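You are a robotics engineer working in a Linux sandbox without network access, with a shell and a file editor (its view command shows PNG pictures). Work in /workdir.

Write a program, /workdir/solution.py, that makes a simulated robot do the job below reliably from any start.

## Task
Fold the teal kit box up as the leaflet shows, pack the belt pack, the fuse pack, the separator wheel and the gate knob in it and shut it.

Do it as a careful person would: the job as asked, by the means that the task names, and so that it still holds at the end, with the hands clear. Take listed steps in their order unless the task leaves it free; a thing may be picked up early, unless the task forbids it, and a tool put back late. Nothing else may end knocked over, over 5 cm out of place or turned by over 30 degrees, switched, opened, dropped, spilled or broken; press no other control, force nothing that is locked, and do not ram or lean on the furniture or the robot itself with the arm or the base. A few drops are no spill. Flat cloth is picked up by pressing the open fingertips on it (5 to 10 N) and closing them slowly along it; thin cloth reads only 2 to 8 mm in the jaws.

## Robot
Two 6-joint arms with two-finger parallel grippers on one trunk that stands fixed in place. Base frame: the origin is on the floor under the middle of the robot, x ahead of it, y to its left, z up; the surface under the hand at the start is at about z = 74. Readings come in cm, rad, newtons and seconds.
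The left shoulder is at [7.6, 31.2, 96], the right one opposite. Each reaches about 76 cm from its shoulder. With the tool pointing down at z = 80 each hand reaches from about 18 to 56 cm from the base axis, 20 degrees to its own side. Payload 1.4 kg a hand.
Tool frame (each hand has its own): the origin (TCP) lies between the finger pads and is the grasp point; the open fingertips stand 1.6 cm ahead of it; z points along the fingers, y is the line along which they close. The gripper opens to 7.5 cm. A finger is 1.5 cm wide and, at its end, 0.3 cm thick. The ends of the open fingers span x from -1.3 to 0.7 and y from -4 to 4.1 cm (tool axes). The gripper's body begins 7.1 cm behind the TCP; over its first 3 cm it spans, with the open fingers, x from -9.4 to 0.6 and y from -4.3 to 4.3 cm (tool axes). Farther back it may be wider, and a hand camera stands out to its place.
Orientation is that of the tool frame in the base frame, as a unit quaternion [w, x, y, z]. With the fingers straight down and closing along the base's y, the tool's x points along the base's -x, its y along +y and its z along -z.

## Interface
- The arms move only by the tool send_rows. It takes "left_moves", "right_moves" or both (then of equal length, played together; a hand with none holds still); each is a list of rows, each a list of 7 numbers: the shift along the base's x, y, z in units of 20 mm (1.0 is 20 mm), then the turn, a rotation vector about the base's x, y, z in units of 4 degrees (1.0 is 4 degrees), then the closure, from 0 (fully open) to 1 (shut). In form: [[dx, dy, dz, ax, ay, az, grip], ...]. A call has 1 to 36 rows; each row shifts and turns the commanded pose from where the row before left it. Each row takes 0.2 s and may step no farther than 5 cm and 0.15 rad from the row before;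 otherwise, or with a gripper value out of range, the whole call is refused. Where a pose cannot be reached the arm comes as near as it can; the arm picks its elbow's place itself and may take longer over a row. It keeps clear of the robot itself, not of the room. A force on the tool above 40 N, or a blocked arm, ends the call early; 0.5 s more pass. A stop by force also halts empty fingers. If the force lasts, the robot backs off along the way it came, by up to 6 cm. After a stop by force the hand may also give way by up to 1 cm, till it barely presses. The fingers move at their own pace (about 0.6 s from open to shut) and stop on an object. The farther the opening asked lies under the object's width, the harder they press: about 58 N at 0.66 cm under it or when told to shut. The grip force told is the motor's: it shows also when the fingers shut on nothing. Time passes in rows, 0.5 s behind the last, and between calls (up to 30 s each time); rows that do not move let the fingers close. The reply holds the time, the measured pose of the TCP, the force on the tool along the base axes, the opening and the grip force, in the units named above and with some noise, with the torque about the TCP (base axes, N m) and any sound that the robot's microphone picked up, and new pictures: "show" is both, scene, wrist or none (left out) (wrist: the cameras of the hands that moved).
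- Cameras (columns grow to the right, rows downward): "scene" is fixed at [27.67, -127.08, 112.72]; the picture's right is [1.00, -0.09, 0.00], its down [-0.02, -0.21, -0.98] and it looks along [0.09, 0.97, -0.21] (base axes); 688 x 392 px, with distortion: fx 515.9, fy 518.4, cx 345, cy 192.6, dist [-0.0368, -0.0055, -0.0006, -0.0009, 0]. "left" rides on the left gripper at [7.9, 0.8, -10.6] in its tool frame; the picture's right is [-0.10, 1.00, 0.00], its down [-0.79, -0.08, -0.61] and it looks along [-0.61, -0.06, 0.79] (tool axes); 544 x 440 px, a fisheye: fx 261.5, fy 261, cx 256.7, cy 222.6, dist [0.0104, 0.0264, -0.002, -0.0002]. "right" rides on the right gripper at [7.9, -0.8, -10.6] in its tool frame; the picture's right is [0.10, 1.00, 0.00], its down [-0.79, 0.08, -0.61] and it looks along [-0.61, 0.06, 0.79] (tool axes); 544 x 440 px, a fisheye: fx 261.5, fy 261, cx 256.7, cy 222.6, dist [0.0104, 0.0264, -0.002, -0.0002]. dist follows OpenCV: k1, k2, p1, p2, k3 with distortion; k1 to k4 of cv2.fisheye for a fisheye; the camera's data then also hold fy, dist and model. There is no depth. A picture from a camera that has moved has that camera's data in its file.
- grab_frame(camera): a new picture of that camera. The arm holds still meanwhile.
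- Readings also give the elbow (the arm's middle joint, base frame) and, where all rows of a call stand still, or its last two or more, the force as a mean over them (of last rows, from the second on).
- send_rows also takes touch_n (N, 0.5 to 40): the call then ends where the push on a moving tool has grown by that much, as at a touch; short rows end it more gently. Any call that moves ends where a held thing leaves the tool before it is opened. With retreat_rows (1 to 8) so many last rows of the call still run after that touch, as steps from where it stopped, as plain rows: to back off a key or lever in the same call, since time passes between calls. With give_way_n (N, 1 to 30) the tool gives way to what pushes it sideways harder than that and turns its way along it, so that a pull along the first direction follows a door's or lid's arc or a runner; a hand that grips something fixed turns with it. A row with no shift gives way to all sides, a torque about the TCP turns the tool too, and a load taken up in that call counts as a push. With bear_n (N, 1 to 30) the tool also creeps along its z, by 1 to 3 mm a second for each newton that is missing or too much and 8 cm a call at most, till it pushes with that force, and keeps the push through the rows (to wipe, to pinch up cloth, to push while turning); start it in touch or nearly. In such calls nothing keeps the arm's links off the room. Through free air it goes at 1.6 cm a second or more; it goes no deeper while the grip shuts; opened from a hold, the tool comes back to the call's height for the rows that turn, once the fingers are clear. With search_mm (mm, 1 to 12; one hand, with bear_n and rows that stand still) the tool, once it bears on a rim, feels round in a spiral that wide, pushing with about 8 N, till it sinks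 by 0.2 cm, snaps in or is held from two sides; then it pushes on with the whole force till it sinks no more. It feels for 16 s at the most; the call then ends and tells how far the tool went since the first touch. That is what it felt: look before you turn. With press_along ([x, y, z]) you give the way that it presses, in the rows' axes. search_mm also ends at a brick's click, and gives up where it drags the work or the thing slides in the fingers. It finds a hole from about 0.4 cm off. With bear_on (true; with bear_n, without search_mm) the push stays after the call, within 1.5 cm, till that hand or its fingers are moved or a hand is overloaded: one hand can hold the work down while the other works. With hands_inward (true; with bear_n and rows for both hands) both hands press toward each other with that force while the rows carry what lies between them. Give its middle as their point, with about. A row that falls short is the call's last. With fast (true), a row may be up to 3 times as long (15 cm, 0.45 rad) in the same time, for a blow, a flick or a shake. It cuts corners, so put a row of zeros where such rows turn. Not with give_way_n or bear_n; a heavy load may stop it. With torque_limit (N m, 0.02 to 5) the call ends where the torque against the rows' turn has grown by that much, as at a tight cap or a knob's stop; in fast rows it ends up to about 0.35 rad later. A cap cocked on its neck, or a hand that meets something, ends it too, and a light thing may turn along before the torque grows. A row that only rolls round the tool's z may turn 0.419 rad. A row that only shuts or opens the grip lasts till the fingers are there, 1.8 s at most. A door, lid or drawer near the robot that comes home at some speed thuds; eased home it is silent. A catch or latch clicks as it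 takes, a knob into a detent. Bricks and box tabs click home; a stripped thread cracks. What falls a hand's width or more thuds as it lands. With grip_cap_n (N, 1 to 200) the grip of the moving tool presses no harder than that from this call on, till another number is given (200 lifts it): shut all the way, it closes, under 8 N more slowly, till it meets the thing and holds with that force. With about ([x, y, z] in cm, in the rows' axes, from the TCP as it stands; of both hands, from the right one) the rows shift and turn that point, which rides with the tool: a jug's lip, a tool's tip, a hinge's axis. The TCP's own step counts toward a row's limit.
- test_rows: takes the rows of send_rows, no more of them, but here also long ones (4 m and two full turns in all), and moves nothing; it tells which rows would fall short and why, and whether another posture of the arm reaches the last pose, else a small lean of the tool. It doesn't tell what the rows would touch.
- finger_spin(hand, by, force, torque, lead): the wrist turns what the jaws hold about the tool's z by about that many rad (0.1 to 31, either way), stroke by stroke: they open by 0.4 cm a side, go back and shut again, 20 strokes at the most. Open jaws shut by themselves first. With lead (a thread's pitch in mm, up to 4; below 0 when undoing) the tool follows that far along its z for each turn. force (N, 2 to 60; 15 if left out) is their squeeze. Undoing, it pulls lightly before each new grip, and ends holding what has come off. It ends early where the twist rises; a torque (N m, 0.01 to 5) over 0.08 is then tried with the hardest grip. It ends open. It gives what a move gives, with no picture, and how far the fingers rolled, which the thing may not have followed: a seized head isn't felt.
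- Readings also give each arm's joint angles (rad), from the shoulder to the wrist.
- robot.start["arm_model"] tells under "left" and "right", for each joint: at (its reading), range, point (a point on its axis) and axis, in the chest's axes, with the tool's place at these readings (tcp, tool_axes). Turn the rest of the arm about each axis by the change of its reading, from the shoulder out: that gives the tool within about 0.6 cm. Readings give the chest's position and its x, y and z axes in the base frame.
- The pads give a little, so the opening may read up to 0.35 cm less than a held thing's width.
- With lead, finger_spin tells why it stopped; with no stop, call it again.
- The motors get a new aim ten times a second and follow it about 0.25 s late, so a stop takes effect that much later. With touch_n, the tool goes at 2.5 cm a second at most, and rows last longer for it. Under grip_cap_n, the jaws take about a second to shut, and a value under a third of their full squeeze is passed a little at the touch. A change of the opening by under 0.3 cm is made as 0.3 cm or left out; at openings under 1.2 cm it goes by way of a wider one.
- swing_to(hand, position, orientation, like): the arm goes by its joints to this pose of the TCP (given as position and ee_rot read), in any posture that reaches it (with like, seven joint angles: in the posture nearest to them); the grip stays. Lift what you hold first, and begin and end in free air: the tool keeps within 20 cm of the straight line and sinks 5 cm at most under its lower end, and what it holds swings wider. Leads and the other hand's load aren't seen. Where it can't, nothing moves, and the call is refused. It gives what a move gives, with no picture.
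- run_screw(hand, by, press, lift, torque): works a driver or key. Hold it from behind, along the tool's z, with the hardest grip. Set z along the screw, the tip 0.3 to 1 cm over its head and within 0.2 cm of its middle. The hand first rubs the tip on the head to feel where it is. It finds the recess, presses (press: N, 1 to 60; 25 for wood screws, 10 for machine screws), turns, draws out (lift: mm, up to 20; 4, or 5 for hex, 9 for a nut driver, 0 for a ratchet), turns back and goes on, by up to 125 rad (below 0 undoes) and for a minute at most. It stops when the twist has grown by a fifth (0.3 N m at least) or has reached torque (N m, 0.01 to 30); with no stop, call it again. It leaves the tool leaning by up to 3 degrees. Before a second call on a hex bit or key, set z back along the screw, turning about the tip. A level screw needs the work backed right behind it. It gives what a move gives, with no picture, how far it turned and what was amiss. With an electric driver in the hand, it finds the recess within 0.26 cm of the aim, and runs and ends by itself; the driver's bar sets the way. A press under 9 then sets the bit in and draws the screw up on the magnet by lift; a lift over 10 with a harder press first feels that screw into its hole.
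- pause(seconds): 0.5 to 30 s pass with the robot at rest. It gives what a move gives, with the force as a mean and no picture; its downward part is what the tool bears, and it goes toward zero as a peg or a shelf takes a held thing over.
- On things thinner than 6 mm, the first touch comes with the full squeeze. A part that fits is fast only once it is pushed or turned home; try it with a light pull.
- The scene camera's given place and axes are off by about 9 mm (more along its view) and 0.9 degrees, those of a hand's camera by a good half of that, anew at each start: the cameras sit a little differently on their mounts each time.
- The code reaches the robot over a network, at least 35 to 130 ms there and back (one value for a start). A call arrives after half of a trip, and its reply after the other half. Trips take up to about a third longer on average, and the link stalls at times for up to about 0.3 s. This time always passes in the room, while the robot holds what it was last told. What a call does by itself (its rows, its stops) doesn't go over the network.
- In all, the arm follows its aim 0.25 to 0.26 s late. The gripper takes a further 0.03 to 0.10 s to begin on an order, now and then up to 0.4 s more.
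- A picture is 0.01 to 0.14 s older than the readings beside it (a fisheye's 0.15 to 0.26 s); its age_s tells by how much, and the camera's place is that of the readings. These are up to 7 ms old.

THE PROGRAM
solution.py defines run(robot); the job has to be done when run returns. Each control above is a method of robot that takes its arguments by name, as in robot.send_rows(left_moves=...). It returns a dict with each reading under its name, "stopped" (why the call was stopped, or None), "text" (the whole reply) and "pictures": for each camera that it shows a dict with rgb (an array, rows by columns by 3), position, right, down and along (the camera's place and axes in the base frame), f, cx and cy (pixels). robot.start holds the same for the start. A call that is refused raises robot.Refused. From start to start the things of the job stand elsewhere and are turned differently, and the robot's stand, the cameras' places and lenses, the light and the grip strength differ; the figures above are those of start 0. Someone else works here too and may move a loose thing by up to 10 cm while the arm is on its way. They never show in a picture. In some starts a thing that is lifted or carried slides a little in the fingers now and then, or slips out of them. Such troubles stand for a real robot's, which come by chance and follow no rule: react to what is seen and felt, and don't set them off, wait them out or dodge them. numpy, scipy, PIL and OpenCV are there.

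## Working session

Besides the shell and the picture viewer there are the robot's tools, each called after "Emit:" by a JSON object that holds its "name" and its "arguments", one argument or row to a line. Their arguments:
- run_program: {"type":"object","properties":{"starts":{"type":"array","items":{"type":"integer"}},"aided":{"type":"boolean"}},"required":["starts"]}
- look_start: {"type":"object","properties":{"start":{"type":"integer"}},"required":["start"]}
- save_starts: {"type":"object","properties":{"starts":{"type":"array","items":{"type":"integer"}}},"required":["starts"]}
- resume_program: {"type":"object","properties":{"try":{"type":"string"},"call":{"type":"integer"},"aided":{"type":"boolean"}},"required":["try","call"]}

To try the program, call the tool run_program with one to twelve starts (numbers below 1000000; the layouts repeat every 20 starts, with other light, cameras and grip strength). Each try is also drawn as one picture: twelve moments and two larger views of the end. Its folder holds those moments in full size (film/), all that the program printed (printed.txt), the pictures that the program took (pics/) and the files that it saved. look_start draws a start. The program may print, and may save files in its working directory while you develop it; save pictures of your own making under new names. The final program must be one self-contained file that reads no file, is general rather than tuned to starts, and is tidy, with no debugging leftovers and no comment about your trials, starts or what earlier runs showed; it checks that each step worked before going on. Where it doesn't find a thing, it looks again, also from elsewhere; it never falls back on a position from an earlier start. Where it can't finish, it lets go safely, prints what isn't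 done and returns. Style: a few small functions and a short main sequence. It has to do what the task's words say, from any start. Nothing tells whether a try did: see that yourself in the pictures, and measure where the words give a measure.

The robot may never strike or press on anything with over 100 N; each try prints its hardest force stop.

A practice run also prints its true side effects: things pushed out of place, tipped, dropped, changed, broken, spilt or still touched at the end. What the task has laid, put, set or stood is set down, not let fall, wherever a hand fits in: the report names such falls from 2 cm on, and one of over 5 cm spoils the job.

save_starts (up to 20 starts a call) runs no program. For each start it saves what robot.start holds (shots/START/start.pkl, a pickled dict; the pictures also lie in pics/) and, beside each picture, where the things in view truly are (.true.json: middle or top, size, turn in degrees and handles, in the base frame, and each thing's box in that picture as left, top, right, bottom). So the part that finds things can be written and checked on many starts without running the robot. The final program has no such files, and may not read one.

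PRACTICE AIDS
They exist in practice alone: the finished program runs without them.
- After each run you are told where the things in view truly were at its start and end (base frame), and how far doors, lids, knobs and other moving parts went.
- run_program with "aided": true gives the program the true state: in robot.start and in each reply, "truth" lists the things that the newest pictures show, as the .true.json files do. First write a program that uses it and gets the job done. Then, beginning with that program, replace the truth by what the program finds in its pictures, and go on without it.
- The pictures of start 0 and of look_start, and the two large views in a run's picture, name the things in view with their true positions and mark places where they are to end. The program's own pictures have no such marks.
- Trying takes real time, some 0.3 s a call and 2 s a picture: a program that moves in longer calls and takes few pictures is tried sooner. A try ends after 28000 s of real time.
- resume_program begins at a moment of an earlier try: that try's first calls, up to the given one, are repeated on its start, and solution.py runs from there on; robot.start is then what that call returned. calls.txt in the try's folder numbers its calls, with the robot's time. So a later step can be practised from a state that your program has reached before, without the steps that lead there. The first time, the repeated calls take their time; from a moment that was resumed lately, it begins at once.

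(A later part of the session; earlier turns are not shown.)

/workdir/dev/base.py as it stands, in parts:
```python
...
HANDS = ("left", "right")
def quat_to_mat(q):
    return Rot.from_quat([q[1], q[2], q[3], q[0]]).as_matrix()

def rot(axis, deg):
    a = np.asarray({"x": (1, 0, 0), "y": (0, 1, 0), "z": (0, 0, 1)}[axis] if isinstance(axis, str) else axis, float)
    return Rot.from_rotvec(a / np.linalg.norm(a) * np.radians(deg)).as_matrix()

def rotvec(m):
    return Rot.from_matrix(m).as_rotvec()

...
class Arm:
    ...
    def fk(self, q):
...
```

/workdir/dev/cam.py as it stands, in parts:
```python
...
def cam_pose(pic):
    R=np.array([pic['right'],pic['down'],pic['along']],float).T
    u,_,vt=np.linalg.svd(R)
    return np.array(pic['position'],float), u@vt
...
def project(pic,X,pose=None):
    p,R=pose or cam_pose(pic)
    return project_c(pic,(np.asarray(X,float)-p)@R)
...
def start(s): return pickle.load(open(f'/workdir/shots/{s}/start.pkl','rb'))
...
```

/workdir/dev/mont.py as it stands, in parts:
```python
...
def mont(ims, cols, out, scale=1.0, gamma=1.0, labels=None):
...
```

Emit:
{"name": "run_program", "arguments": {
  "starts": [2,6],
  "aided": true
}}

```text
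start 2: the program ran to its end; ended at 180 s after 135 calls; force stops 0; side effects: none; picture: runs/003_start2/film.png
truly, at the start (base frame, cm): teal kit box middle [35.8, -1.5, 74.1], turned -3.0 degrees; belt pack middle [41.7, 39.2, 74.9], turned 58.0 degrees; teal kit box inside top [35.8, -1.3, 74.3], turned -3.0 degrees; fuse pack middle [33.6, 51.9, 74.8], turned 39.0 degrees; separator wheel middle [38.2, -34.1, 74.9], turned 90.0 degrees; gate knob middle [55.0, -11.4, 75.0], turned -49.0 degrees; teal kit box lid middle [37.1, 19.8, 74.1], turned to 0.0 degrees (shut 90.0, open 0.0); teal kit box lid flap middle [37.7, 29.7, 74.1], turned to 0.0 degrees (shut 90.0, open 0.0); teal kit box right lid wing middle [48.4, 19.4, 74.1], turned to 0.0 degrees (shut 90.0, open 0.0); teal kit box left lid wing middle [25.8, 20.8, 74.1], turned to 0.0 degrees (shut 90.0, open 0.0); teal kit box back wall middle [36.5, 9.4, 74.1], turned to -0.0 degrees (shut 90.0, open 0.0); teal kit box left front ear middle [22.8, -11.5, 74.1], turned to -0.0 degrees (shut 90.0, open 0.0); teal kit box left side middle [23.4, -0.8, 74.1], turned to 0.0 degrees (shut 90.0, open 0.0); teal kit box right back ear middle [48.8, 8.5, 74.1], turned to 0.0 degrees (shut 90.0, open 0.0); teal kit box left back ear middle [24.1, 10.0, 74.1], turned to 0.0 degrees (shut 90.0, open 0.0); teal kit box front wall middle [35.2, -12.4, 74.1], turned to -0.0 degrees (shut 90.0, open 0.0)
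truly, at the end (base frame, cm): teal kit box middle [35.8, -1.5, 74.1], turned -3.0 degrees; belt pack middle [41.7, 39.2, 74.9], turned 58.0 degrees; teal kit box inside top [35.8, -1.3, 74.3], turned -3.0 degrees; fuse pack middle [33.6, 51.9, 74.8], turned 39.0 degrees; separator wheel middle [38.2, -34.1, 74.9], turned 90.0 degrees; gate knob middle [55.0, -11.4, 75.0], turned -49.0 degrees; teal kit box lid flap middle [37.7, 29.7, 74.1], turned to 0.0 degrees (shut 90.0, open 0.0); teal kit box left lid wing middle [25.8, 20.8, 74.1], turned to 0.0 degrees (shut 90.0, open 0.0); teal kit box inner wall middle [34.8, -18.5, 74.1], turned to -0.0 degrees (shut 90.0, open 0.0); teal kit box lid middle [37.1, 19.8, 74.1], turned to 0.0 degrees (shut 90.0, open 0.0); teal kit box wall top middle [35.0, -15.5, 74.1], turned to -0.0 degrees (shut 90.0, open 0.0); teal kit box right lid wing middle [48.4, 19.4, 74.1], turned to 0.0 degrees (shut 90.0, open 0.0); teal kit box front wall middle [35.2, -12.4, 74.1], turned to -0.0 degrees (shut 90.0, open 0.0); teal kit box left front ear middle [22.8, -11.5, 74.1], turned to -0.0 degrees (shut 90.0, open 0.0); teal kit box left back ear middle [24.1, 10.0, 74.1], turned to 0.0 degrees (shut 90.0, open 0.0); teal kit box right front ear middle [47.6, -13.0, 74.1], turned to -0.0 degrees (shut 90.0, open 0.0)
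truly, parts that move: teal kit box lid turns from 90 (shut) to 0 (open) degrees: 0 at the start, 0 to 0 on the way, 0 at the end; teal kit box lid flap turns from 90 (shut) to 0 (open) degrees: 0 at the start, 0 to 0 on the way, 0 at the end; teal kit box right lid wing turns from 90 (shut) to 0 (open) degrees: 0 at the start, 0 to 0 on the way, 0 at the end; teal kit box left lid wing turns from 90 (shut) to 0 (open) degrees: 0 at the start, 0 to 0 on the way, 0 at the end; teal kit box back wall turns from 90 (shut) to 0 (open) degrees: -0 at the start, -0 to -0 on the way, -0 at the end; teal kit box left front ear turns from 90 (shut) to 0 (open) degrees: -0 at the start, -0 to -0 on the way, -0 at the end; teal kit box left side turns from 90 (shut) to 0 (open) degrees: 0 at the start, 0 to 0 on the way, 0 at the end; teal kit box right back ear turns from 90 (shut) to 0 (open) degrees: 0 at the start, 0 to 0 on the way, 0 at the end

start 6: the program ran to its end; ended at 174 s after 135 calls; force stops 0; side effects: none; picture: runs/003_start6/film.png
truly, at the start (base frame, cm): teal kit box middle [44.1, -11.1, 74.1], turned -16.0 degrees; belt pack middle [49.7, 37.3, 74.9], turned 18.0 degrees; teal kit box inside top [44.1, -10.9, 74.3], turned -16.0 degrees; fuse pack middle [29.3, 30.2, 74.8], turned 83.0 degrees; separator wheel middle [40.9, -40.5, 74.9], turned 130.0 degrees; gate knob middle [61.0, -35.8, 75.0], turned 84.0 degrees; teal kit box left lid wing middle [39.2, 12.9, 74.1], turned to 0.0 degrees (shut 90.0, open 0.0); teal kit box left back ear middle [35.1, 2.7, 74.1], turned to 0.0 degrees (shut 90.0, open 0.0); teal kit box left side middle [32.1, -7.6, 74.1], turned to 0.0 degrees (shut 90.0, open 0.0); teal kit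 box lid middle [50.0, 9.4, 74.1], turned to 0.0 degrees (shut 90.0, open 0.0); teal kit box back wall middle [47.1, -0.6, 74.1], turned to -0.0 degrees (shut 90.0, open 0.0); teal kit box lid flap middle [52.7, 19.0, 74.1], turned to 0.0 degrees (shut 90.0, open 0.0); teal kit box inner wall middle [39.4, -27.5, 74.1], turned to -0.0 degrees (shut 90.0, open 0.0); teal kit box left front ear middle [29.2, -18.0, 74.1], turned to -0.0 degrees (shut 90.0, open 0.0); teal kit box right lid wing middle [60.9, 6.6, 74.1], turned to 0.0 degrees (shut 90.0, open 0.0); teal kit box wall top middle [40.2, -24.5, 74.1], turned to -0.0 degrees (shut 90.0, open 0.0)
truly, at the end (base frame, cm): teal kit box middle [44.1, -11.1, 74.1], turned -16.0 degrees; belt pack middle [49.7, 37.3, 74.9], turned 18.0 degrees; teal kit box inside top [44.1, -10.9, 74.3], turned -16.0 degrees; fuse pack middle [29.3, 30.2, 74.8], turned 83.0 degrees; separator wheel middle [40.9, -40.5, 74.9], turned 130.0 degrees; gate knob middle [61.0, -35.8, 75.0], turned 84.0 degrees; teal kit box inner wall middle [39.4, -27.5, 74.1], turned to -0.0 degrees (shut 90.0, open 0.0); teal kit box wall top middle [40.2, -24.5, 74.1], turned to -0.0 degrees (shut 90.0, open 0.0); teal kit box front wall middle [41.1, -21.6, 74.1], turned to -0.0 degrees (shut 90.0, open 0.0); teal kit box left front ear middle [29.2, -18.0, 74.1], turned to -0.0 degrees (shut 90.0, open 0.0); teal kit box right front ear middle [53.0, -24.8, 74.1], turned to -0.0 degrees (shut 90.0, open 0.0); teal kit box left lid wing middle [39.2, 12.9, 74.1], turned to 0.0 degrees (shut 90.0, open 0.0); teal kit box lid flap middle [52.7, 19.0, 74.1], turned to 0.0 degrees (shut 90.0, open 0.0); teal kit box left side middle [32.1, -7.6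, 74.1], turned to 0.0 degrees (shut 90.0, open 0.0); teal kit box right side middle [56.0, -14.5, 74.1], turned to 0.0 degrees (shut 90.0, open 0.0)
truly, parts that move: teal kit box left lid wing turns from 90 (shut) to 0 (open) degrees: 0 at the start, 0 to 0 on the way, 0 at the end; teal kit box left back ear turns from 90 (shut) to 0 (open) degrees: 0 at the start, 0 to 0 on the way, 0 at the end; teal kit box left side turns from 90 (shut) to 0 (open) degrees: 0 at the start, 0 to 0 on the way, 0 at the end; teal kit box lid turns from 90 (shut) to 0 (open) degrees: 0 at the start, 0 to 0 on the way, 0 at the end; teal kit box back wall turns from 90 (shut) to 0 (open) degrees: -0 at the start, -0 to -0 on the way, -0 at the end; teal kit box lid flap turns from 90 (shut) to 0 (open) degrees: 0 at the start, 0 to 0 on the way, 0 at the end; teal kit box inner wall turns from 90 (shut) to 0 (open) degrees: -0 at the start, -0 to -0 on the way, -0 at the end; teal kit box left front ear turns from 90 (shut) to 0 (open) degrees: -0 at the start, -0 to -0 on the way, -0 at the end
cut: ['left hand out of reach, approached as far as the arm can: row 2 (row 2: joint 4 at its end (1 is at the shoulder); short by 0.4 cm and 0.122 rad)']
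cut: ['left hand out of reach, approached as far as the arm can: row 4 (row 4: joint 4 at its end (1 is at the shoulder); short by 1.0 cm and 0.14 rad)']
cut: ['left hand out of reach, approached as far as the arm can: row 4 (row 4: joint 4 at its end (1 is at the shoulder); short by 0.9 cm and 0.122 rad)']
```

```bash
cd /workdir/dev; cat > lg.py <<'EOF'
import pickle, glob, sys
def rundir(n, s=None):
    g = sorted(glob.glob('/workdir/runs/%03d_*' % int(n)))
    return g[0] if s is None else [x for x in g if ('start%d_' % s) in x + '_'][0]
def load(n, s=None):
    return pickle.load(open(rundir(n, s) + '/log.pkl', 'rb'))
EOF
cat > flatfit.py <<'EOF'
from cam import *; from mont import *; from lg import *
from base import *
from scipy.ndimage import map_coordinates
TH=0.125
half=[(0,-19.6),(3.4,-19.6),(3.5,-19.85),(6.9,-19.85),(7.0,-19.6),(9.15,-19.6),(9.3,-13.7),(9.3,-13.72),(14.0,-13.72),(15.0,-11.7),(15.0,-7.8),(15.15,-7.8),(15.15,7.8),(15.0,7.8),(15.0,11.7),(14,13.72),(9.5,13.72),(9.3,14.2),(10.6,14.8),(11.9,16.0),(13.0,17.6),(13.8,19.4),(13.8,26.5),(9.24,28.3),(9.24,28.96),(8.7,28.96),(7.5,33.55),(0,33.55)]
def samples(half):
    poly=np.array(half+[(-u,v) for u,v in half[::-1]])
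    pts=[];nor=[];idx=[]
    for i,(a,b) in enumerate(zip(poly,np.roll(poly,-1,0))):
        L=np.linalg.norm(b-a)
        if L<1: continue
        n=int((L-.5)/0.4)
        for t in (.25+(np.arange(n)+.5)/n*(L-.5))/L:
            pts.append(a+(b-a)*t); nor.append(np.array([(b-a)[1],-(b-a)[0]])/L); idx.append((i,t) if i<len(half) else (2*len(half)-2-i,1-t))
    return np.c_[pts,np.zeros(len(pts))],np.c_[nor,np.zeros(len(pts))],np.array(idx)
pts,nor,idx=samples(half)
def teal(rgb):
    f=rgb.astype(np.float32)
    return (f[...,1]-f[...,0])/(f.sum(-1)+30)
def fit(pic,c,yaw,pose0=None,ws=(40,30,20,12,8,5,4,4,4)):
    Rb=rot('z',yaw); N=nor@Rb.T; Tn=np.cross([0,0,1],N)
    T=cv2.GaussianBlur(teal(pic['rgb']),(0,0),0.6); V=pic['rgb'].max(-1).astype(np.float32)
    p0,R0=pose0 or cam_pose(pic)
    pose=lambda x:(p0+x[:3],Rot.from_rotvec(x[3:]/50).as_matrix()@R0)
    x=np.zeros(6)
    for w in ws:
        X=pts@Rb.T+c
        X[:,2]-=TH*np.sign(((pose(x)[0]-X)*N).sum(1))
        px=project(pic,X,pose(x)); t=project(pic,X+.1*Tn,pose(x))-px; n=np.c_[t[:,1],-t[:,0]]; n/=np.linalg.norm(n,axis=1)[:,None]
        d=((project(pic,X+.1*N,pose(x))-px)*n).sum(1); n*=np.sign(d)[:,None]
        s=np.arange(-w-3,w+3.1,.5)
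        S=px[:,None]+n[:,None]*s[None,:,None]
        t=map_coordinates(T,[S[...,1],S[...,0]],order=1,cval=0); v=map_coordinates(V,[S[...,1],S[...,0]],order=1,cval=0)
        g=(t[:,4:-8]-t[:,8:-4]); ok=(t[:,:-12]>.06)&(t[:,12:]<-.03)&(v[:,12:]>80)
        k=(g*ok).argmax(1).clip(1,g.shape[1]-2); i=np.arange(len(k)); good=(g*ok).max(1)>.06
        a,b,cc=g[i,k-1],g[i,k],g[i,k+1]
        off=s[6:-6][k]+.5*np.clip(.5*(a-cc)/np.minimum(a-2*b+cc,-1e-6),-1,1)
        tgt=px+n*off[:,None]
        f=lambda x:((project(pic,X,pose(x))-tgt)*n).sum(1)[good]
        pr=(.2 if w<10 else 2)**2
        for _ in range(4):
            r=f(x); J=np.array([(f(x+e*1e-3)-r)/1e-3 for e in np.eye(6)]).T
            W=1/(1+(r/max(.5,w/6))**2)
            H=J.T@(J*W[:,None])
            x=x-np.linalg.solve(H+pr*np.eye(6),J.T@(W*r)+pr*x)
    return dict(pose=pose(x),x=x,n=good.sum(),e=np.median(np.abs(r)) if len(r) else 9,H=H,res=r/np.abs(d[good])*.1,idx=idx[good],X=X[good],tgt=tgt[good],nn=n[good],pts=pts[good])
def boxpose(tr):
    d={t['name']:t for t in tr}
    b=d['teal kit box']; c=np.array([*b['centre'][:2],74+TH])
    ref={'lid':21.31,'lid flap':31.25,'inner wall':-17.05,'wall top':-14.0}
    a=[(np.degrees(np.arctan2(*(np.sign(v)*(np.array(d['teal kit box '+k]['centre'])-c))[[0,1]]*[-1,1])),v*v) for k,v in ref.items() if 'teal kit box '+k in d]
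    return c,(np.average([x[0] for x in a],weights=[x[1] for x in a]) if a else b['yaw'])
if __name__=='__main__':
    out={}
    for s in (2,6):
        L=load(3,s); c,yaw=boxpose(L[0][2]['truth']); print(c,yaw)
        for name,kw,r in L:
            if 'left_position' in r: now=r
            if name=='grab_frame':
                h=kw['camera']; pic=r['pictures'][h]
                F=fit(pic,c,yaw)
                F['q']=np.array(now[h+'_joint angles'])[[0,1,3,4,5,6]]; F['tool']=(np.array(now[h+'_position']),quat_to_mat(now[h+'_ee_rot'])); F['cam']=cam_pose(pic); F['pic']={k:v for k,v in pic.items() if k!='rgb'}
                out.setdefault((s,h),[]).append(F)
                if s==2: print(s,h,F['x'][:3],np.degrees(F['x'][3:]/50),F['n'],round(F['e'],2),np.sqrt(np.diag(np.linalg.inv(F['H']+1e-6*np.eye(6))))[:3]*.5)
    pickle.dump(out,open('calib.pkl','wb'))
    A=[F for v in out.values() for F in v if F['n']>120 and F['e']<.4]
    res=np.concatenate([F['res'] for F in A]); I=np.concatenate([F['idx'] for F in A])
    for i in np.unique(I[:,0]).astype(int):
        m=I[:,0]==i
        print(half[i],half[min(i+1,len(half)-1)],m.sum(),np.array([-np.median(res[m&(I[:,1]>a)&(I[:,1]<b)]) for a,b in((0,.35),(.35,.65),(.65,1))]))
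EOF
python3 flatfit.py 2>&1 | grep -v -i warn
```

```text
  return _methods._mean(a, axis=axis, dtype=dtype,
  ret = ret.dtype.type(ret / rcount)
[35.8  -1.5  74.12] -3.4873162745811483
2 left [ 0.76 -0.56 -0.93] [ 1.69 -0.72 -0.07] 142 0.18 [0.05 0.02 0.02]
2 left [ 0.56 -0.56 -0.99] [ 2.22 -0.85  0.15] 264 0.21 [0.03 0.01 0.01]
2 left [-0.36 -0.74 -0.99] [ 1.72 -1.51  0.22] 167 0.14 [0.08 0.05 0.01]
2 left [-0.38 -0.72 -1.1 ] [ 1.66 -1.9  -0.74] 209 0.21 [0.05 0.03 0.02]
2 left [-0.27 -0.86 -0.64] [ 2.1  -0.82  0.35] 184 0.12 [0.08 0.07 0.02]
2 left [-0.05 -0.76 -0.67] [ 1.65 -0.88  0.1 ] 225 0.17 [0.05 0.03 0.03]
2 left [ 0.51 -0.78 -0.99] [ 2.08 -0.62 -0.19] 275 0.23 [0.05 0.02 0.01]
2 left [-0.28 -0.82 -0.71] [ 1.71 -0.18  0.67] 213 0.16 [0.06 0.03 0.04]
2 left [ 0.6  -0.29 -1.57] [ 2.72 -0.79  0.04] 157 0.19 [0.03 0.02 0.02]
2 left [ 0.91  0.   -0.97] [ 1.92 -0.56  0.2 ] 162 0.15 [0.09 0.06 0.02]
2 left [-0.26 -0.68 -0.88] [ 1.71 -1.52  0.07] 169 0.2 [0.03 0.03 0.02]
2 left [-0.4  -0.81 -0.44] [ 1.97 -0.64  0.05] 215 0.2 [0.05 0.02 0.03]
2 left [ 0.44 -0.79 -1.03] [ 1.92 -0.55 -0.59] 284 0.25 [0.04 0.03 0.03]
2 left [ 0.68 -0.96 -0.98] [ 2.47 -0.36  0.67] 155 0.15 [0.03 0.02 0.02]
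2 left [ 0.69 -0.48 -1.28] [ 2.25 -1.09  0.22] 159 0.28 [0.05 0.04 0.02]
2 left [ 0.02 -0.75 -0.65] [ 1.89 -0.55  1.15] 126 0.11 [0.14 0.1  0.13]
2 left [ 0.39 -0.84 -0.78] [ 2.22 -0.59  0.13] 214 0.13 [0.03 0.01 0.01]
2 left [-0.03 -0.94 -0.77] [ 2.41 -1.21  0.29] 150 0.08 [0.07 0.07 0.04]
2 left [-0.53 -0.63 -0.85] [ 1.93 -1.45  0.25] 177 0.12 [0.07 0.06 0.04]
2 left [-0.41 -0.61 -0.77] [ 2.1  -1.38  0.4 ] 156 0.13 [0.04 0.05 0.03]
2 left [ 0.39  0.48 -0.4 ] [ 1.45 -1.2  -0.28] 113 0.21 [0.15 0.11 0.14]
2 left [ 0.92 -0.1  -1.34] [ 2.68 -0.57  0.24] 168 0.21 [0.05 0.02 0.02]
2 right [-0.58  0.26  1.21] [-2.52  4.   -2.26] 229 0.21 [0.04 0.02 0.04]
2 right [-0.06 -1.72  0.63] [-3.19  1.26 -2.81] 131 0.18 [0.05 0.04 0.02]
2 right [ 0.46 -1.32  1.24] [-4.3   0.87 -2.15] 212 0.19 [0.03 0.03 0.02]
2 right [-0.73 -0.75  0.93] [-3.43  3.2  -2.64] 260 0.2 [0.04 0.02 0.02]
2 right [1.07 1.09 1.04] [-3.73  3.1  -0.84] 194 0.12 [0.04 0.04 0.03]
2 right [0.48 1.14 0.72] [-3.43  2.67 -2.57] 176 0.16 [0.1  0.04 0.06]
2 right [-0.56 -0.5   1.3 ] [-3.27  2.29 -2.7 ] 281 0.17 [0.07 0.02 0.02]
2 right [-0.97 -0.74  0.19] [-1.99  3.22 -2.9 ] 268 0.14 [0.04 0.01 0.02]
2 right [ 0.83 -1.17  1.55] [-4.23  0.52 -2.2 ] 250 0.18 [0.06 0.03 0.02]
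2 right [ 0.2  -2.01  0.22] [-4.01  2.32 -2.69] 193 0.1 [0.05 0.03 0.02]
2 right [-0.27  0.17  0.65] [-4.16  1.98 -2.34] 265 0.23 [0.02 0.02 0.01]
2 right [-0.53 -0.3   0.97] [-3.51  1.42 -2.66] 274 0.19 [0.04 0.03 0.01]
2 right [-0.21  0.16  1.17] [-4.41  1.24 -1.97] 285 0.16 [0.03 0.03 0.02]
2 right [-0.32  0.25  0.35] [-3.04  3.26 -2.5 ] 174 0.17 [0.04 0.07 0.04]
2 right [-0.04 -1.12  0.75] [-3.26 -0.62 -2.1 ] 178 0.16 [0.04 0.03 0.03]
2 right [-0.14 -1.12  1.26] [-4.05  2.19 -2.54] 260 0.18 [0.03 0.02 0.02]
2 right [ 0.57 -0.84  1.75] [-4.12 -0.12 -1.91] 263 0.17 [0.06 0.02 0.03]
2 right [ 0.21  0.28 -0.29] [-3.26 -0.64 -1.9 ] 191 0.23 [0.07 0.07 0.02]
2 right [ 0.01 -1.25  1.19] [-4.42  2.91 -1.57] 236 0.18 [0.03 0.01 0.03]
2 right [ 0.11 -1.3   1.4 ] [-3.99  1.62 -2.4 ] 131 0.2 [0.04 0.03 0.03]
2 right [0.06 0.98 0.61] [-3.41  1.27 -2.2 ] 152 0.21 [0.09 0.06 0.06]
2 right [-0.34 -2.02  0.46] [-4.19  2.38 -2.94] 205 0.18 [0.05 0.03 0.03]
[ 44.1  -11.1   74.12] -16.007427231792576
(0, -19.6) (3.4, -19.6) 655 [-0.   -0.01 -0.02]
(3.5, -19.85) (6.9, -19.85) 643 [0.05 0.05 0.05]
(7.0, -19.6) (9.15, -19.6) 358 [-0.01 -0.01 -0.01]
(9.15, -19.6) (9.3, -13.7) 1379 [-0.04  0.01  0.06]
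(9.3, -13.72) (14.0, -13.72) 1104 [0.02 0.02 0.01]
(14.0, -13.72) (15.0, -11.7) 431 [-0.    0.01  0.01]
(15.0, -11.7) (15.0, -7.8) 897 [-0.04 -0.04 -0.05]
(15.15, -7.8) (15.15, 7.8) 4767 [-0.01  0.    0.  ]
(15.0, 7.8) (15.0, 11.7) 982 [-0.06 -0.04 -0.04]
(15.0, 11.7) (14, 13.72) 471 [-0.   -0.01 -0.02]
(14, 13.72) (9.5, 13.72) 1160 [0.04 0.03 0.03]
(9.3, 14.2) (10.6, 14.8) 227 [-0.05   nan  0.  ]
(10.6, 14.8) (11.9, 16.0) 366 [ 0.02  0.02 -0.02]
(11.9, 16.0) (13.0, 17.6) 343 [-0.03 -0.05 -0.05]
(13.0, 17.6) (13.8, 19.4) 329 [-0.03 -0.01  0.01]
(13.8, 19.4) (13.8, 26.5) 1541 [0.07 0.06 0.05]
(13.8, 26.5) (9.24, 28.3) 1061 [-0.08 -0.06 -0.05]
(8.7, 28.96) (7.5, 33.55) 903 [-0.01  0.01  0.  ]
(7.5, 33.55) (0, 33.55) 1408 [-0.    0.    0.02]
```

```bash
cd /workdir/dev; cat > errmodel.py <<'EOF'
from flatfit import *
from scipy.optimize import least_squares
out=pickle.load(open('calib.pkl','rb'))
def grav(arm,q):
    P,M,pts,ax=arm.fk(q)
    com=[pts[1],(pts[1]+pts[2])/2,(pts[2]+pts[3])/2,(pts[3]+pts[4])/2,(pts[4]+pts[5])/2,P+M@[-3.5,0,-9]]
    m=[0,1.47,.98,.47,.40,.6]
    return np.array([sum(m[k]*9.81*np.cross((com[k]-pts[j])/100,[0,0,-1])@ax[j] for k in range(j,6)) for j in range(6)])
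for (s,h),Fs in out.items():
    L=load(3,s); arm=Arm(L[0][2],h)
    Fs=[F for F in Fs if F['n']>100 and F['e']<.4]
    for F in Fs:
        F['fk']=arm.fk(F['q']); F['g']=grav(arm,F['q'])
    print(s,h,'fk err',np.max([np.linalg.norm(F['fk'][0]-F['tool'][0]) for F in Fs]))
    def pred(F,x,mode):
        P,M,pts,ax=F['fk']; cp,cR=F['cam']
        dq=np.radians(x[:6]).copy()
        if 'g' in mode: dq+=np.radians(x[12:18])*F['g']
        if 'b' in mode: dq+=np.radians(x[18:24])*np.tanh(F['g']/.1)
        if 's' in mode: dq+=np.radians(x[24:30])*(F['q']-arm.q0)
        P2,M2,_,_=arm.fk(F['q']+dq)
        E=M2@M.T
        cR2=E@cR; cp2=P2+E@(cp-P)
        cp2=cp2+cR2@x[6:9]; cR2=cR2@Rot.from_rotvec(np.radians(x[9:12])).as_matrix()
        if 'w' in mode:
            W=Rot.from_rotvec(np.radians(x[33:36])).as_matrix(); cp2=arm.point[0]+W@(cp2-arm.point[0])+x[30:33]; cR2=W@cR2
        return cp2,cR2
    def err(F,x,mode):
        p,R=pred(F,x,mode); return np.r_[F['pose'][0]-p,50*rotvec(F['pose'][1]@R.T)]
    for mode in ('','g','gb','gs','gw','gbsw'):
        Ls=[np.linalg.cholesky(np.linalg.inv(np.linalg.inv(F['H'])+np.eye(6)*.05**2)).T for F in Fs]
        f=lambda x:np.r_[np.concatenate([l@err(F,x,mode) for F,l in zip(Fs,Ls)]),x*.5]
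        r=least_squares(f,np.zeros(36)); x=r.x
        e=np.array([err(F,x,mode) for F in Fs])
        tip=np.array([a[:3]+np.cross(a[3:]/50,F['tool'][0]-F['cam'][0]) for a,F in zip(e,Fs)])
        print('  %-5s'%mode,'cost %.0f'%r.cost,'tip',tip.std(0),'rot',np.degrees(e[:,3:]/50).std(0),'off',x[:6],'cam',x[6:12])
        if mode=='gbsw' or mode=='g': print('        g',x[12:18],'b',x[18:24],'s',x[24:30],'w',x[30:])
EOF
python3 errmodel.py
```

```text
2 left fk err 0.0879736064911206
        cost 313 tip [0.16 0.13 0.17] rot [0.34 0.21 0.24] off [ 0.36  1.45 -0.67  0.14  2.29 -0.01] cam [-0.43  0.2   0.71 -0.4   0.18 -0.4 ]
  g     cost 229 tip [0.13 0.11 0.16] rot [0.32 0.17 0.22] off [ 0.4   1.27 -1.29  0.39  2.28 -0.48] cam [-0.51  0.03  0.94 -0.31  0.5  -0.82]
        g [-0.   -0.02  0.09  0.79  0.75  2.61] b [0. 0. 0. 0. 0. 0.] s [0. 0. 0. 0. 0. 0.] w [0. 0. 0. 0. 0. 0.]
  gb    cost 217 tip [0.13 0.1  0.16] rot [0.31 0.15 0.22] off [ 0.41  0.64 -0.78  0.45  2.3  -0.6 ] cam [-0.53  0.01  0.96 -0.32  0.56 -0.94]
  gs    cost 217 tip [0.12 0.09 0.16] rot [0.32 0.17 0.22] off [ 0.52  0.64 -1.47  0.42  2.29 -0.36] cam [-0.47  0.04  0.97 -0.31  0.41 -0.73]
  gw    cost 89 tip [0.1  0.09 0.1 ] rot [0.18 0.18 0.21] off [ 0.28  1.41 -0.49  0.62  1.78  0.67] cam [-0.22 -0.02  1.04 -0.44 -0.06 -0.01]
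  gbsw  cost 68 tip [0.1  0.08 0.1 ] rot [0.17 0.16 0.19] off [ 0.25  0.32 -0.27  1.02  1.8   0.4 ] cam [-0.27 -0.06  1.07 -0.45  0.09 -0.25]
        g [-0.    0.09 -0.    0.63 -0.53  0.05] b [-0.    0.32 -0.27  0.15  0.33  0.83] s [ 0.16 -0.23  0.18  0.1  -0.12 -0.06] w [ 0.32 -0.12 -0.37 -0.26 -1.31 -0.25]
2 right fk err 0.12266465069563313
        cost 839 tip [0.22 0.3  0.18] rot [0.26 0.24 0.23] off [-0.43  2.17 -3.26  4.31  2.56 -0.22] cam [ 0.63 -0.28 -0.95  0.24 -1.02  1.89]
  g     cost 653 tip [0.18 0.28 0.16] rot [0.31 0.19 0.22] off [-0.44  2.88 -3.09  4.6   2.46 -0.09] cam [ 0.6  -0.47 -0.84  0.17 -1.06  1.69]
        g [-0.   -0.06 -0.17  1.21 -0.22  1.15] b [0. 0. 0. 0. 0. 0.] s [0. 0. 0. 0. 0. 0.] w [0. 0. 0. 0. 0. 0.]
  gb    cost 638 tip [0.18 0.27 0.15] rot [0.3  0.21 0.22] off [-0.42  1.44 -1.58  4.63  2.49 -0.13] cam [ 0.61 -0.48 -0.85  0.17 -1.07  1.75]
  gs    cost 528 tip [0.14 0.21 0.14] rot [0.3  0.19 0.28] off [-0.56  0.65 -2.63  4.56  2.47  0.14] cam [ 0.55 -0.29 -1.04  0.03 -0.93  1.58]
  gw    cost 102 tip [0.06 0.11 0.06] rot [0.12 0.16 0.15] off [0.13 0.4  0.27 3.14 1.87 1.18] cam [ 0.47 -0.29 -1.1   0.03 -0.83  1.13]
  gbsw  cost 89 tip [0.06 0.11 0.07] rot [0.11 0.16 0.15] off [0.14 0.19 0.51 2.77 1.88 1.16] cam [ 0.47 -0.28 -1.15  0.11 -0.86  1.19]
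        g [-0.    0.03 -0.1   0.82  2.53  0.04] b [-0.    0.19  0.51  0.04  0.22  0.54] s [ 0.04 -0.29 -0.27 -0.08  1.23  0.02] w [ 1.5   0.26 -0.11 -0.03 -0.73  0.14]
6 left fk err 0.07675612225297626
        cost 1310 tip [0.31 0.28 0.23] rot [0.34 0.51 0.22] off [ 1.19 -1.96  4.01 -4.95  0.96  1.16] cam [ 0.96 -0.18 -0.41 -0.5  -0.96  0.1 ]
  g     cost 1176 tip [0.28 0.26 0.22] rot [0.43 0.44 0.19] off [ 1.27 -2.3   6.3  -4.55  1.09  0.63] cam [ 0.85 -0.39 -0.11 -0.44 -0.58 -0.39]
        g [ 0.   -0.01 -0.44 -0.03  3.07  7.85] b [0. 0. 0. 0. 0. 0.] s [0. 0. 0. 0. 0. 0.] w [0. 0. 0. 0. 0. 0.]
  gb    cost 1143 tip [0.29 0.26 0.23] rot [0.42 0.45 0.18] off [ 1.29 -1.13  3.52 -3.18  1.14  0.84] cam [ 0.9  -0.38 -0.11 -0.43 -0.71 -0.27]
  gs    cost 1034 tip [0.28 0.24 0.21] rot [0.4  0.45 0.2 ] off [ 1.16  4.24 -0.18 -4.6   1.06  0.84] cam [ 0.9  -0.41 -0.13 -0.35 -0.65 -0.18]
  gw    cost 596 tip [0.2  0.14 0.2 ] rot [0.24 0.32 0.19] off [-0.32  1.57  2.   -3.6   0.67  0.11] cam [ 1.07  0.04 -0.28 -0.16 -1.4   0.68]
  gbsw  cost 544 tip [0.19 0.13 0.19] rot [0.23 0.3  0.18] off [-0.25  2.91 -3.24 -4.5   0.73  0.13] cam [ 1.06 -0.01 -0.24 -0.14 -1.29  0.63]
        g [-0.   -0.61  1.22 -0.79  1.12 -0.01] b [ 0.    2.91 -3.24  1.72  0.1   0.13] s [ 0.02  3.23  1.    0.55  0.23 -0.06] w [-1.99 -0.32 -0.25 -0.12 -0.38  0.25]
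6 right fk err 0.08589030731025504
        cost 319 tip [0.13 0.14 0.07] rot [0.24 0.23 0.17] off [ 0.74 -0.03  0.87 -1.72  0.61 -1.81] cam [-0.31 -0.06 -0.16 -0.77  1.55 -2.2 ]
  g     cost 272 tip [0.12 0.13 0.07] rot [0.21 0.2  0.17] off [ 0.78 -1.04  1.15 -1.48  0.66 -1.88] cam [-0.3  -0.16  0.03 -0.75  1.51 -2.09]
        g [-0.    0.07 -0.07  0.4   0.47  2.53] b [0. 0. 0. 0. 0. 0.] s [0. 0. 0. 0. 0. 0.] w [0. 0. 0. 0. 0. 0.]
  gb    cost 255 tip [0.12 0.13 0.07] rot [0.21 0.19 0.17] off [ 0.79 -0.49  0.57 -1.52  0.68 -1.83] cam [-0.31 -0.15  0.01 -0.78  1.56 -2.11]
  gs    cost 245 tip [0.1  0.13 0.07] rot [0.21 0.19 0.17] off [ 1.19  0.12 -0.35 -1.54  0.68 -2.04] cam [-0.25 -0.12 -0.05 -0.71  1.43 -1.99]
  gw    cost 96 tip [0.08 0.09 0.07] rot [0.12 0.15 0.14] off [ 0.04 -0.63  0.74 -1.44  0.37 -2.51] cam [-0.34 -0.12  0.   -0.65  1.61 -2.05]
  gbsw  cost 82 tip [0.07 0.08 0.07] rot [0.11 0.14 0.14] off [ 0.1  -0.27  0.12 -1.45  0.31 -2.53] cam [-0.32 -0.12 -0.01 -0.66  1.61 -2.  ]
        g [-0.    0.04  0.14  0.04  0.42  0.06] b [ 0.   -0.27  0.12  0.17  0.22  0.32] s [-0.05  0.14  0.15  0.03  0.39  0.08] w [-0.18  0.47 -0.23 -0.23 -0.74  0.1 ]
```

```bash
cd /workdir/dev; cat > tips.py <<'EOF'
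from cam import *; from mont import *; from lg import *
from base import *
ims=[]
for s in (2,6):
  L=load(3,s)
  for h in HANDS:
    P={0:[],1:[]}
    for name,kw,r in L:
        if 'left_position' in r: now=r
        if name=='grab_frame' and kw['camera']==h: P[int(now[h+'_grip_width']<1)].append(r['pictures'][h]['rgb']); pic=r['pictures'][h]; n0=now
    a=np.median(P[0],0).astype(np.uint8)[...,::-1]; b=np.median(P[1],0).astype(np.uint8)[...,::-1]
    ims.append(cv2.resize(np.hstack([a[165:265,135:215],b[165:265,215:295],a[165:265,300:380]]),None,fx=4,fy=4,interpolation=cv2.INTER_CUBIC))
    cp,cR=cam_pose(pic); R=quat_to_mat(n0[h+'_ee_rot']); print(R.T@(cp-n0[h+'_position']),np.round(R.T@cR,4).tolist())
mont(ims,2,'../pics/a.png',1,0.6)
EOF
python3 tips.py
```

```text
[  7.91   0.73 -10.66] [[-0.0966, -0.7867, -0.6098], [0.9953, -0.0763, -0.0591], [-0.0, -0.6126, 0.7904]]
[  7.99  -0.77 -10.63] [[0.0988, -0.7854, -0.611], [0.9951, 0.0774, 0.0614], [-0.0009, -0.6141, 0.7892]]
[  7.93   0.79 -10.62] [[-0.0974, -0.7874, -0.6086], [0.9952, -0.0758, -0.0613], [0.0022, -0.6117, 0.7911]]
[  7.96  -0.83 -10.68] [[0.0977, -0.7876, -0.6084], [0.9952, 0.0778, 0.0592], [0.0007, -0.6112, 0.7915]]
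```

View /workdir/pics/a.png

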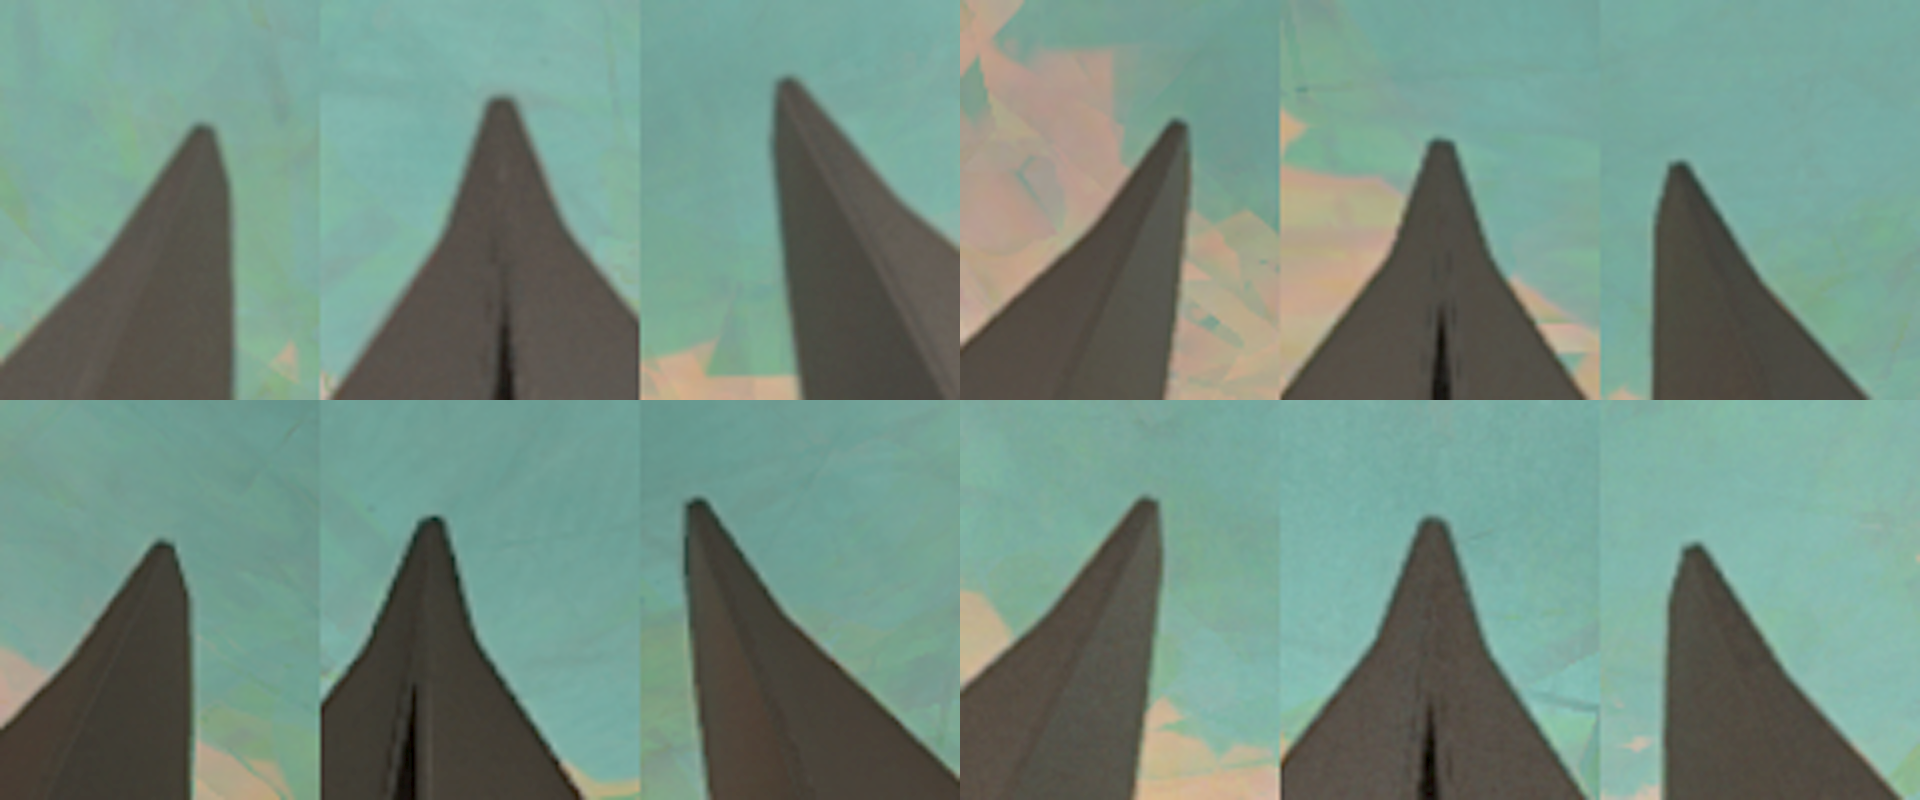

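```bash
cd /workdir/dev; cat > tips2.py <<'EOF'
from cam import *; from mont import *; from lg import *
from base import *
from scipy.optimize import least_squares
def find_tips(V):
    V=cv2.GaussianBlur(V.astype(np.float32),(0,0),0.6)
    dark=np.percentile(V[240:330,100:420],15); bright=np.percentile(V[120:200,120:400],40)
    big=cv2.resize(V,None,fx=4,fy=4,interpolation=cv2.INTER_CUBIC)<(dark+bright)/2
    big[:150*4]=0; big[300*4:]=0
    n,lab,st,_=cv2.connectedComponentsWithStats(big.astype(np.uint8))
    out=[]
    for x0,x1 in ((110,230),(290,410)):
        k=np.bincount(lab[260*4:290*4,x0*4:x1*4].ravel(),minlength=2)[1:].argmax()+1
        y,x=np.nonzero(lab[:,x0*4:x1*4]==k); m=y<y.min()+12
        out.append([(x[m].mean()-1.5)/4+x0,(y[m].mean()-1.5)/4])
    return np.array(out)
if __name__=='__main__':
  D=[]
  for s in range(20):
    S=start(s)
    for h in HANDS:
        pic=S['pictures'][h]; t=find_tips(pic['rgb'].max(-1))
        cp,cR=cam_pose(pic); R=quat_to_mat(S[h+'_ee_rot']); D.append((pic,R.T@(cp-S[h+'_position']),R.T@cR,t,h))
  def res(x,d): return (project(d[0],[[x[0],-3.85,x[1]],[x[0],3.85,x[1]]],d[1:3])-d[3]).ravel()
  for hs in (['left'],['right'],HANDS):
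    r=least_squares(lambda x:np.concatenate([res(x,d) for d in D if d[4] in hs]),[0,1.6],loss='soft_l1',f_scale=8); print(r.x,np.median(r.fun.reshape(-1,4),0),r.fun.reshape(-1,4).std(0))
  print(np.array([np.r_[d[3].ravel(),np.linalg.norm(d[3][0]-d[3][1])] for d in D])[:12])
  for h in HANDS: print(np.mean([d[1] for d in D if d[4]==h],0).round(3).tolist(),np.mean([d[2] for d in D if d[4]==h],0).round(4).tolist())
EOF
python3 tips2.py
```

```text
[0.93 0.98] [-1.97 -2.19 -1.36  0.12] [ 8.84  6.08 16.89 17.39]
[0.61 1.3 ] [-0.74  0.49 -0.38  0.55] [5.77 5.47 5.26 5.19]
[0.74 1.17] [-1.08 -1.19 -0.14  0.3 ] [ 7.47  5.81 13.21 13.82]
[[187.12 203.03 361.43 151.   181.91]
 [175.02 188.77 328.88 200.72 154.33]
 [195.03 210.43 326.51 201.72 131.77]
 [190.16 188.03 331.78 198.48 142.  ]
 [184.31 197.52 337.22 185.98 153.35]
 [188.6  196.05 319.41 206.51 131.22]
 [174.94 192.04 316.18 180.05 141.75]
 [187.3  181.45 319.46 193.29 132.7 ]
 [181.01 201.78 323.2  188.76 142.79]
 [182.16 183.82 325.69 195.72 144.02]
 [186.23 201.25 328.64 188.73 142.96]
 [178.29 195.8  320.73 207.04 142.88]]
[7.942, 0.785, -10.652] [[-0.0973, -0.7869, -0.6094], [0.9952, -0.0769, -0.0597], [0.0001, -0.6123, 0.7906]]
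[7.938, -0.8, -10.638] [[0.0982, -0.787, -0.609], [0.9952, 0.0775, 0.0603], [-0.0003, -0.612, 0.7908]]
```

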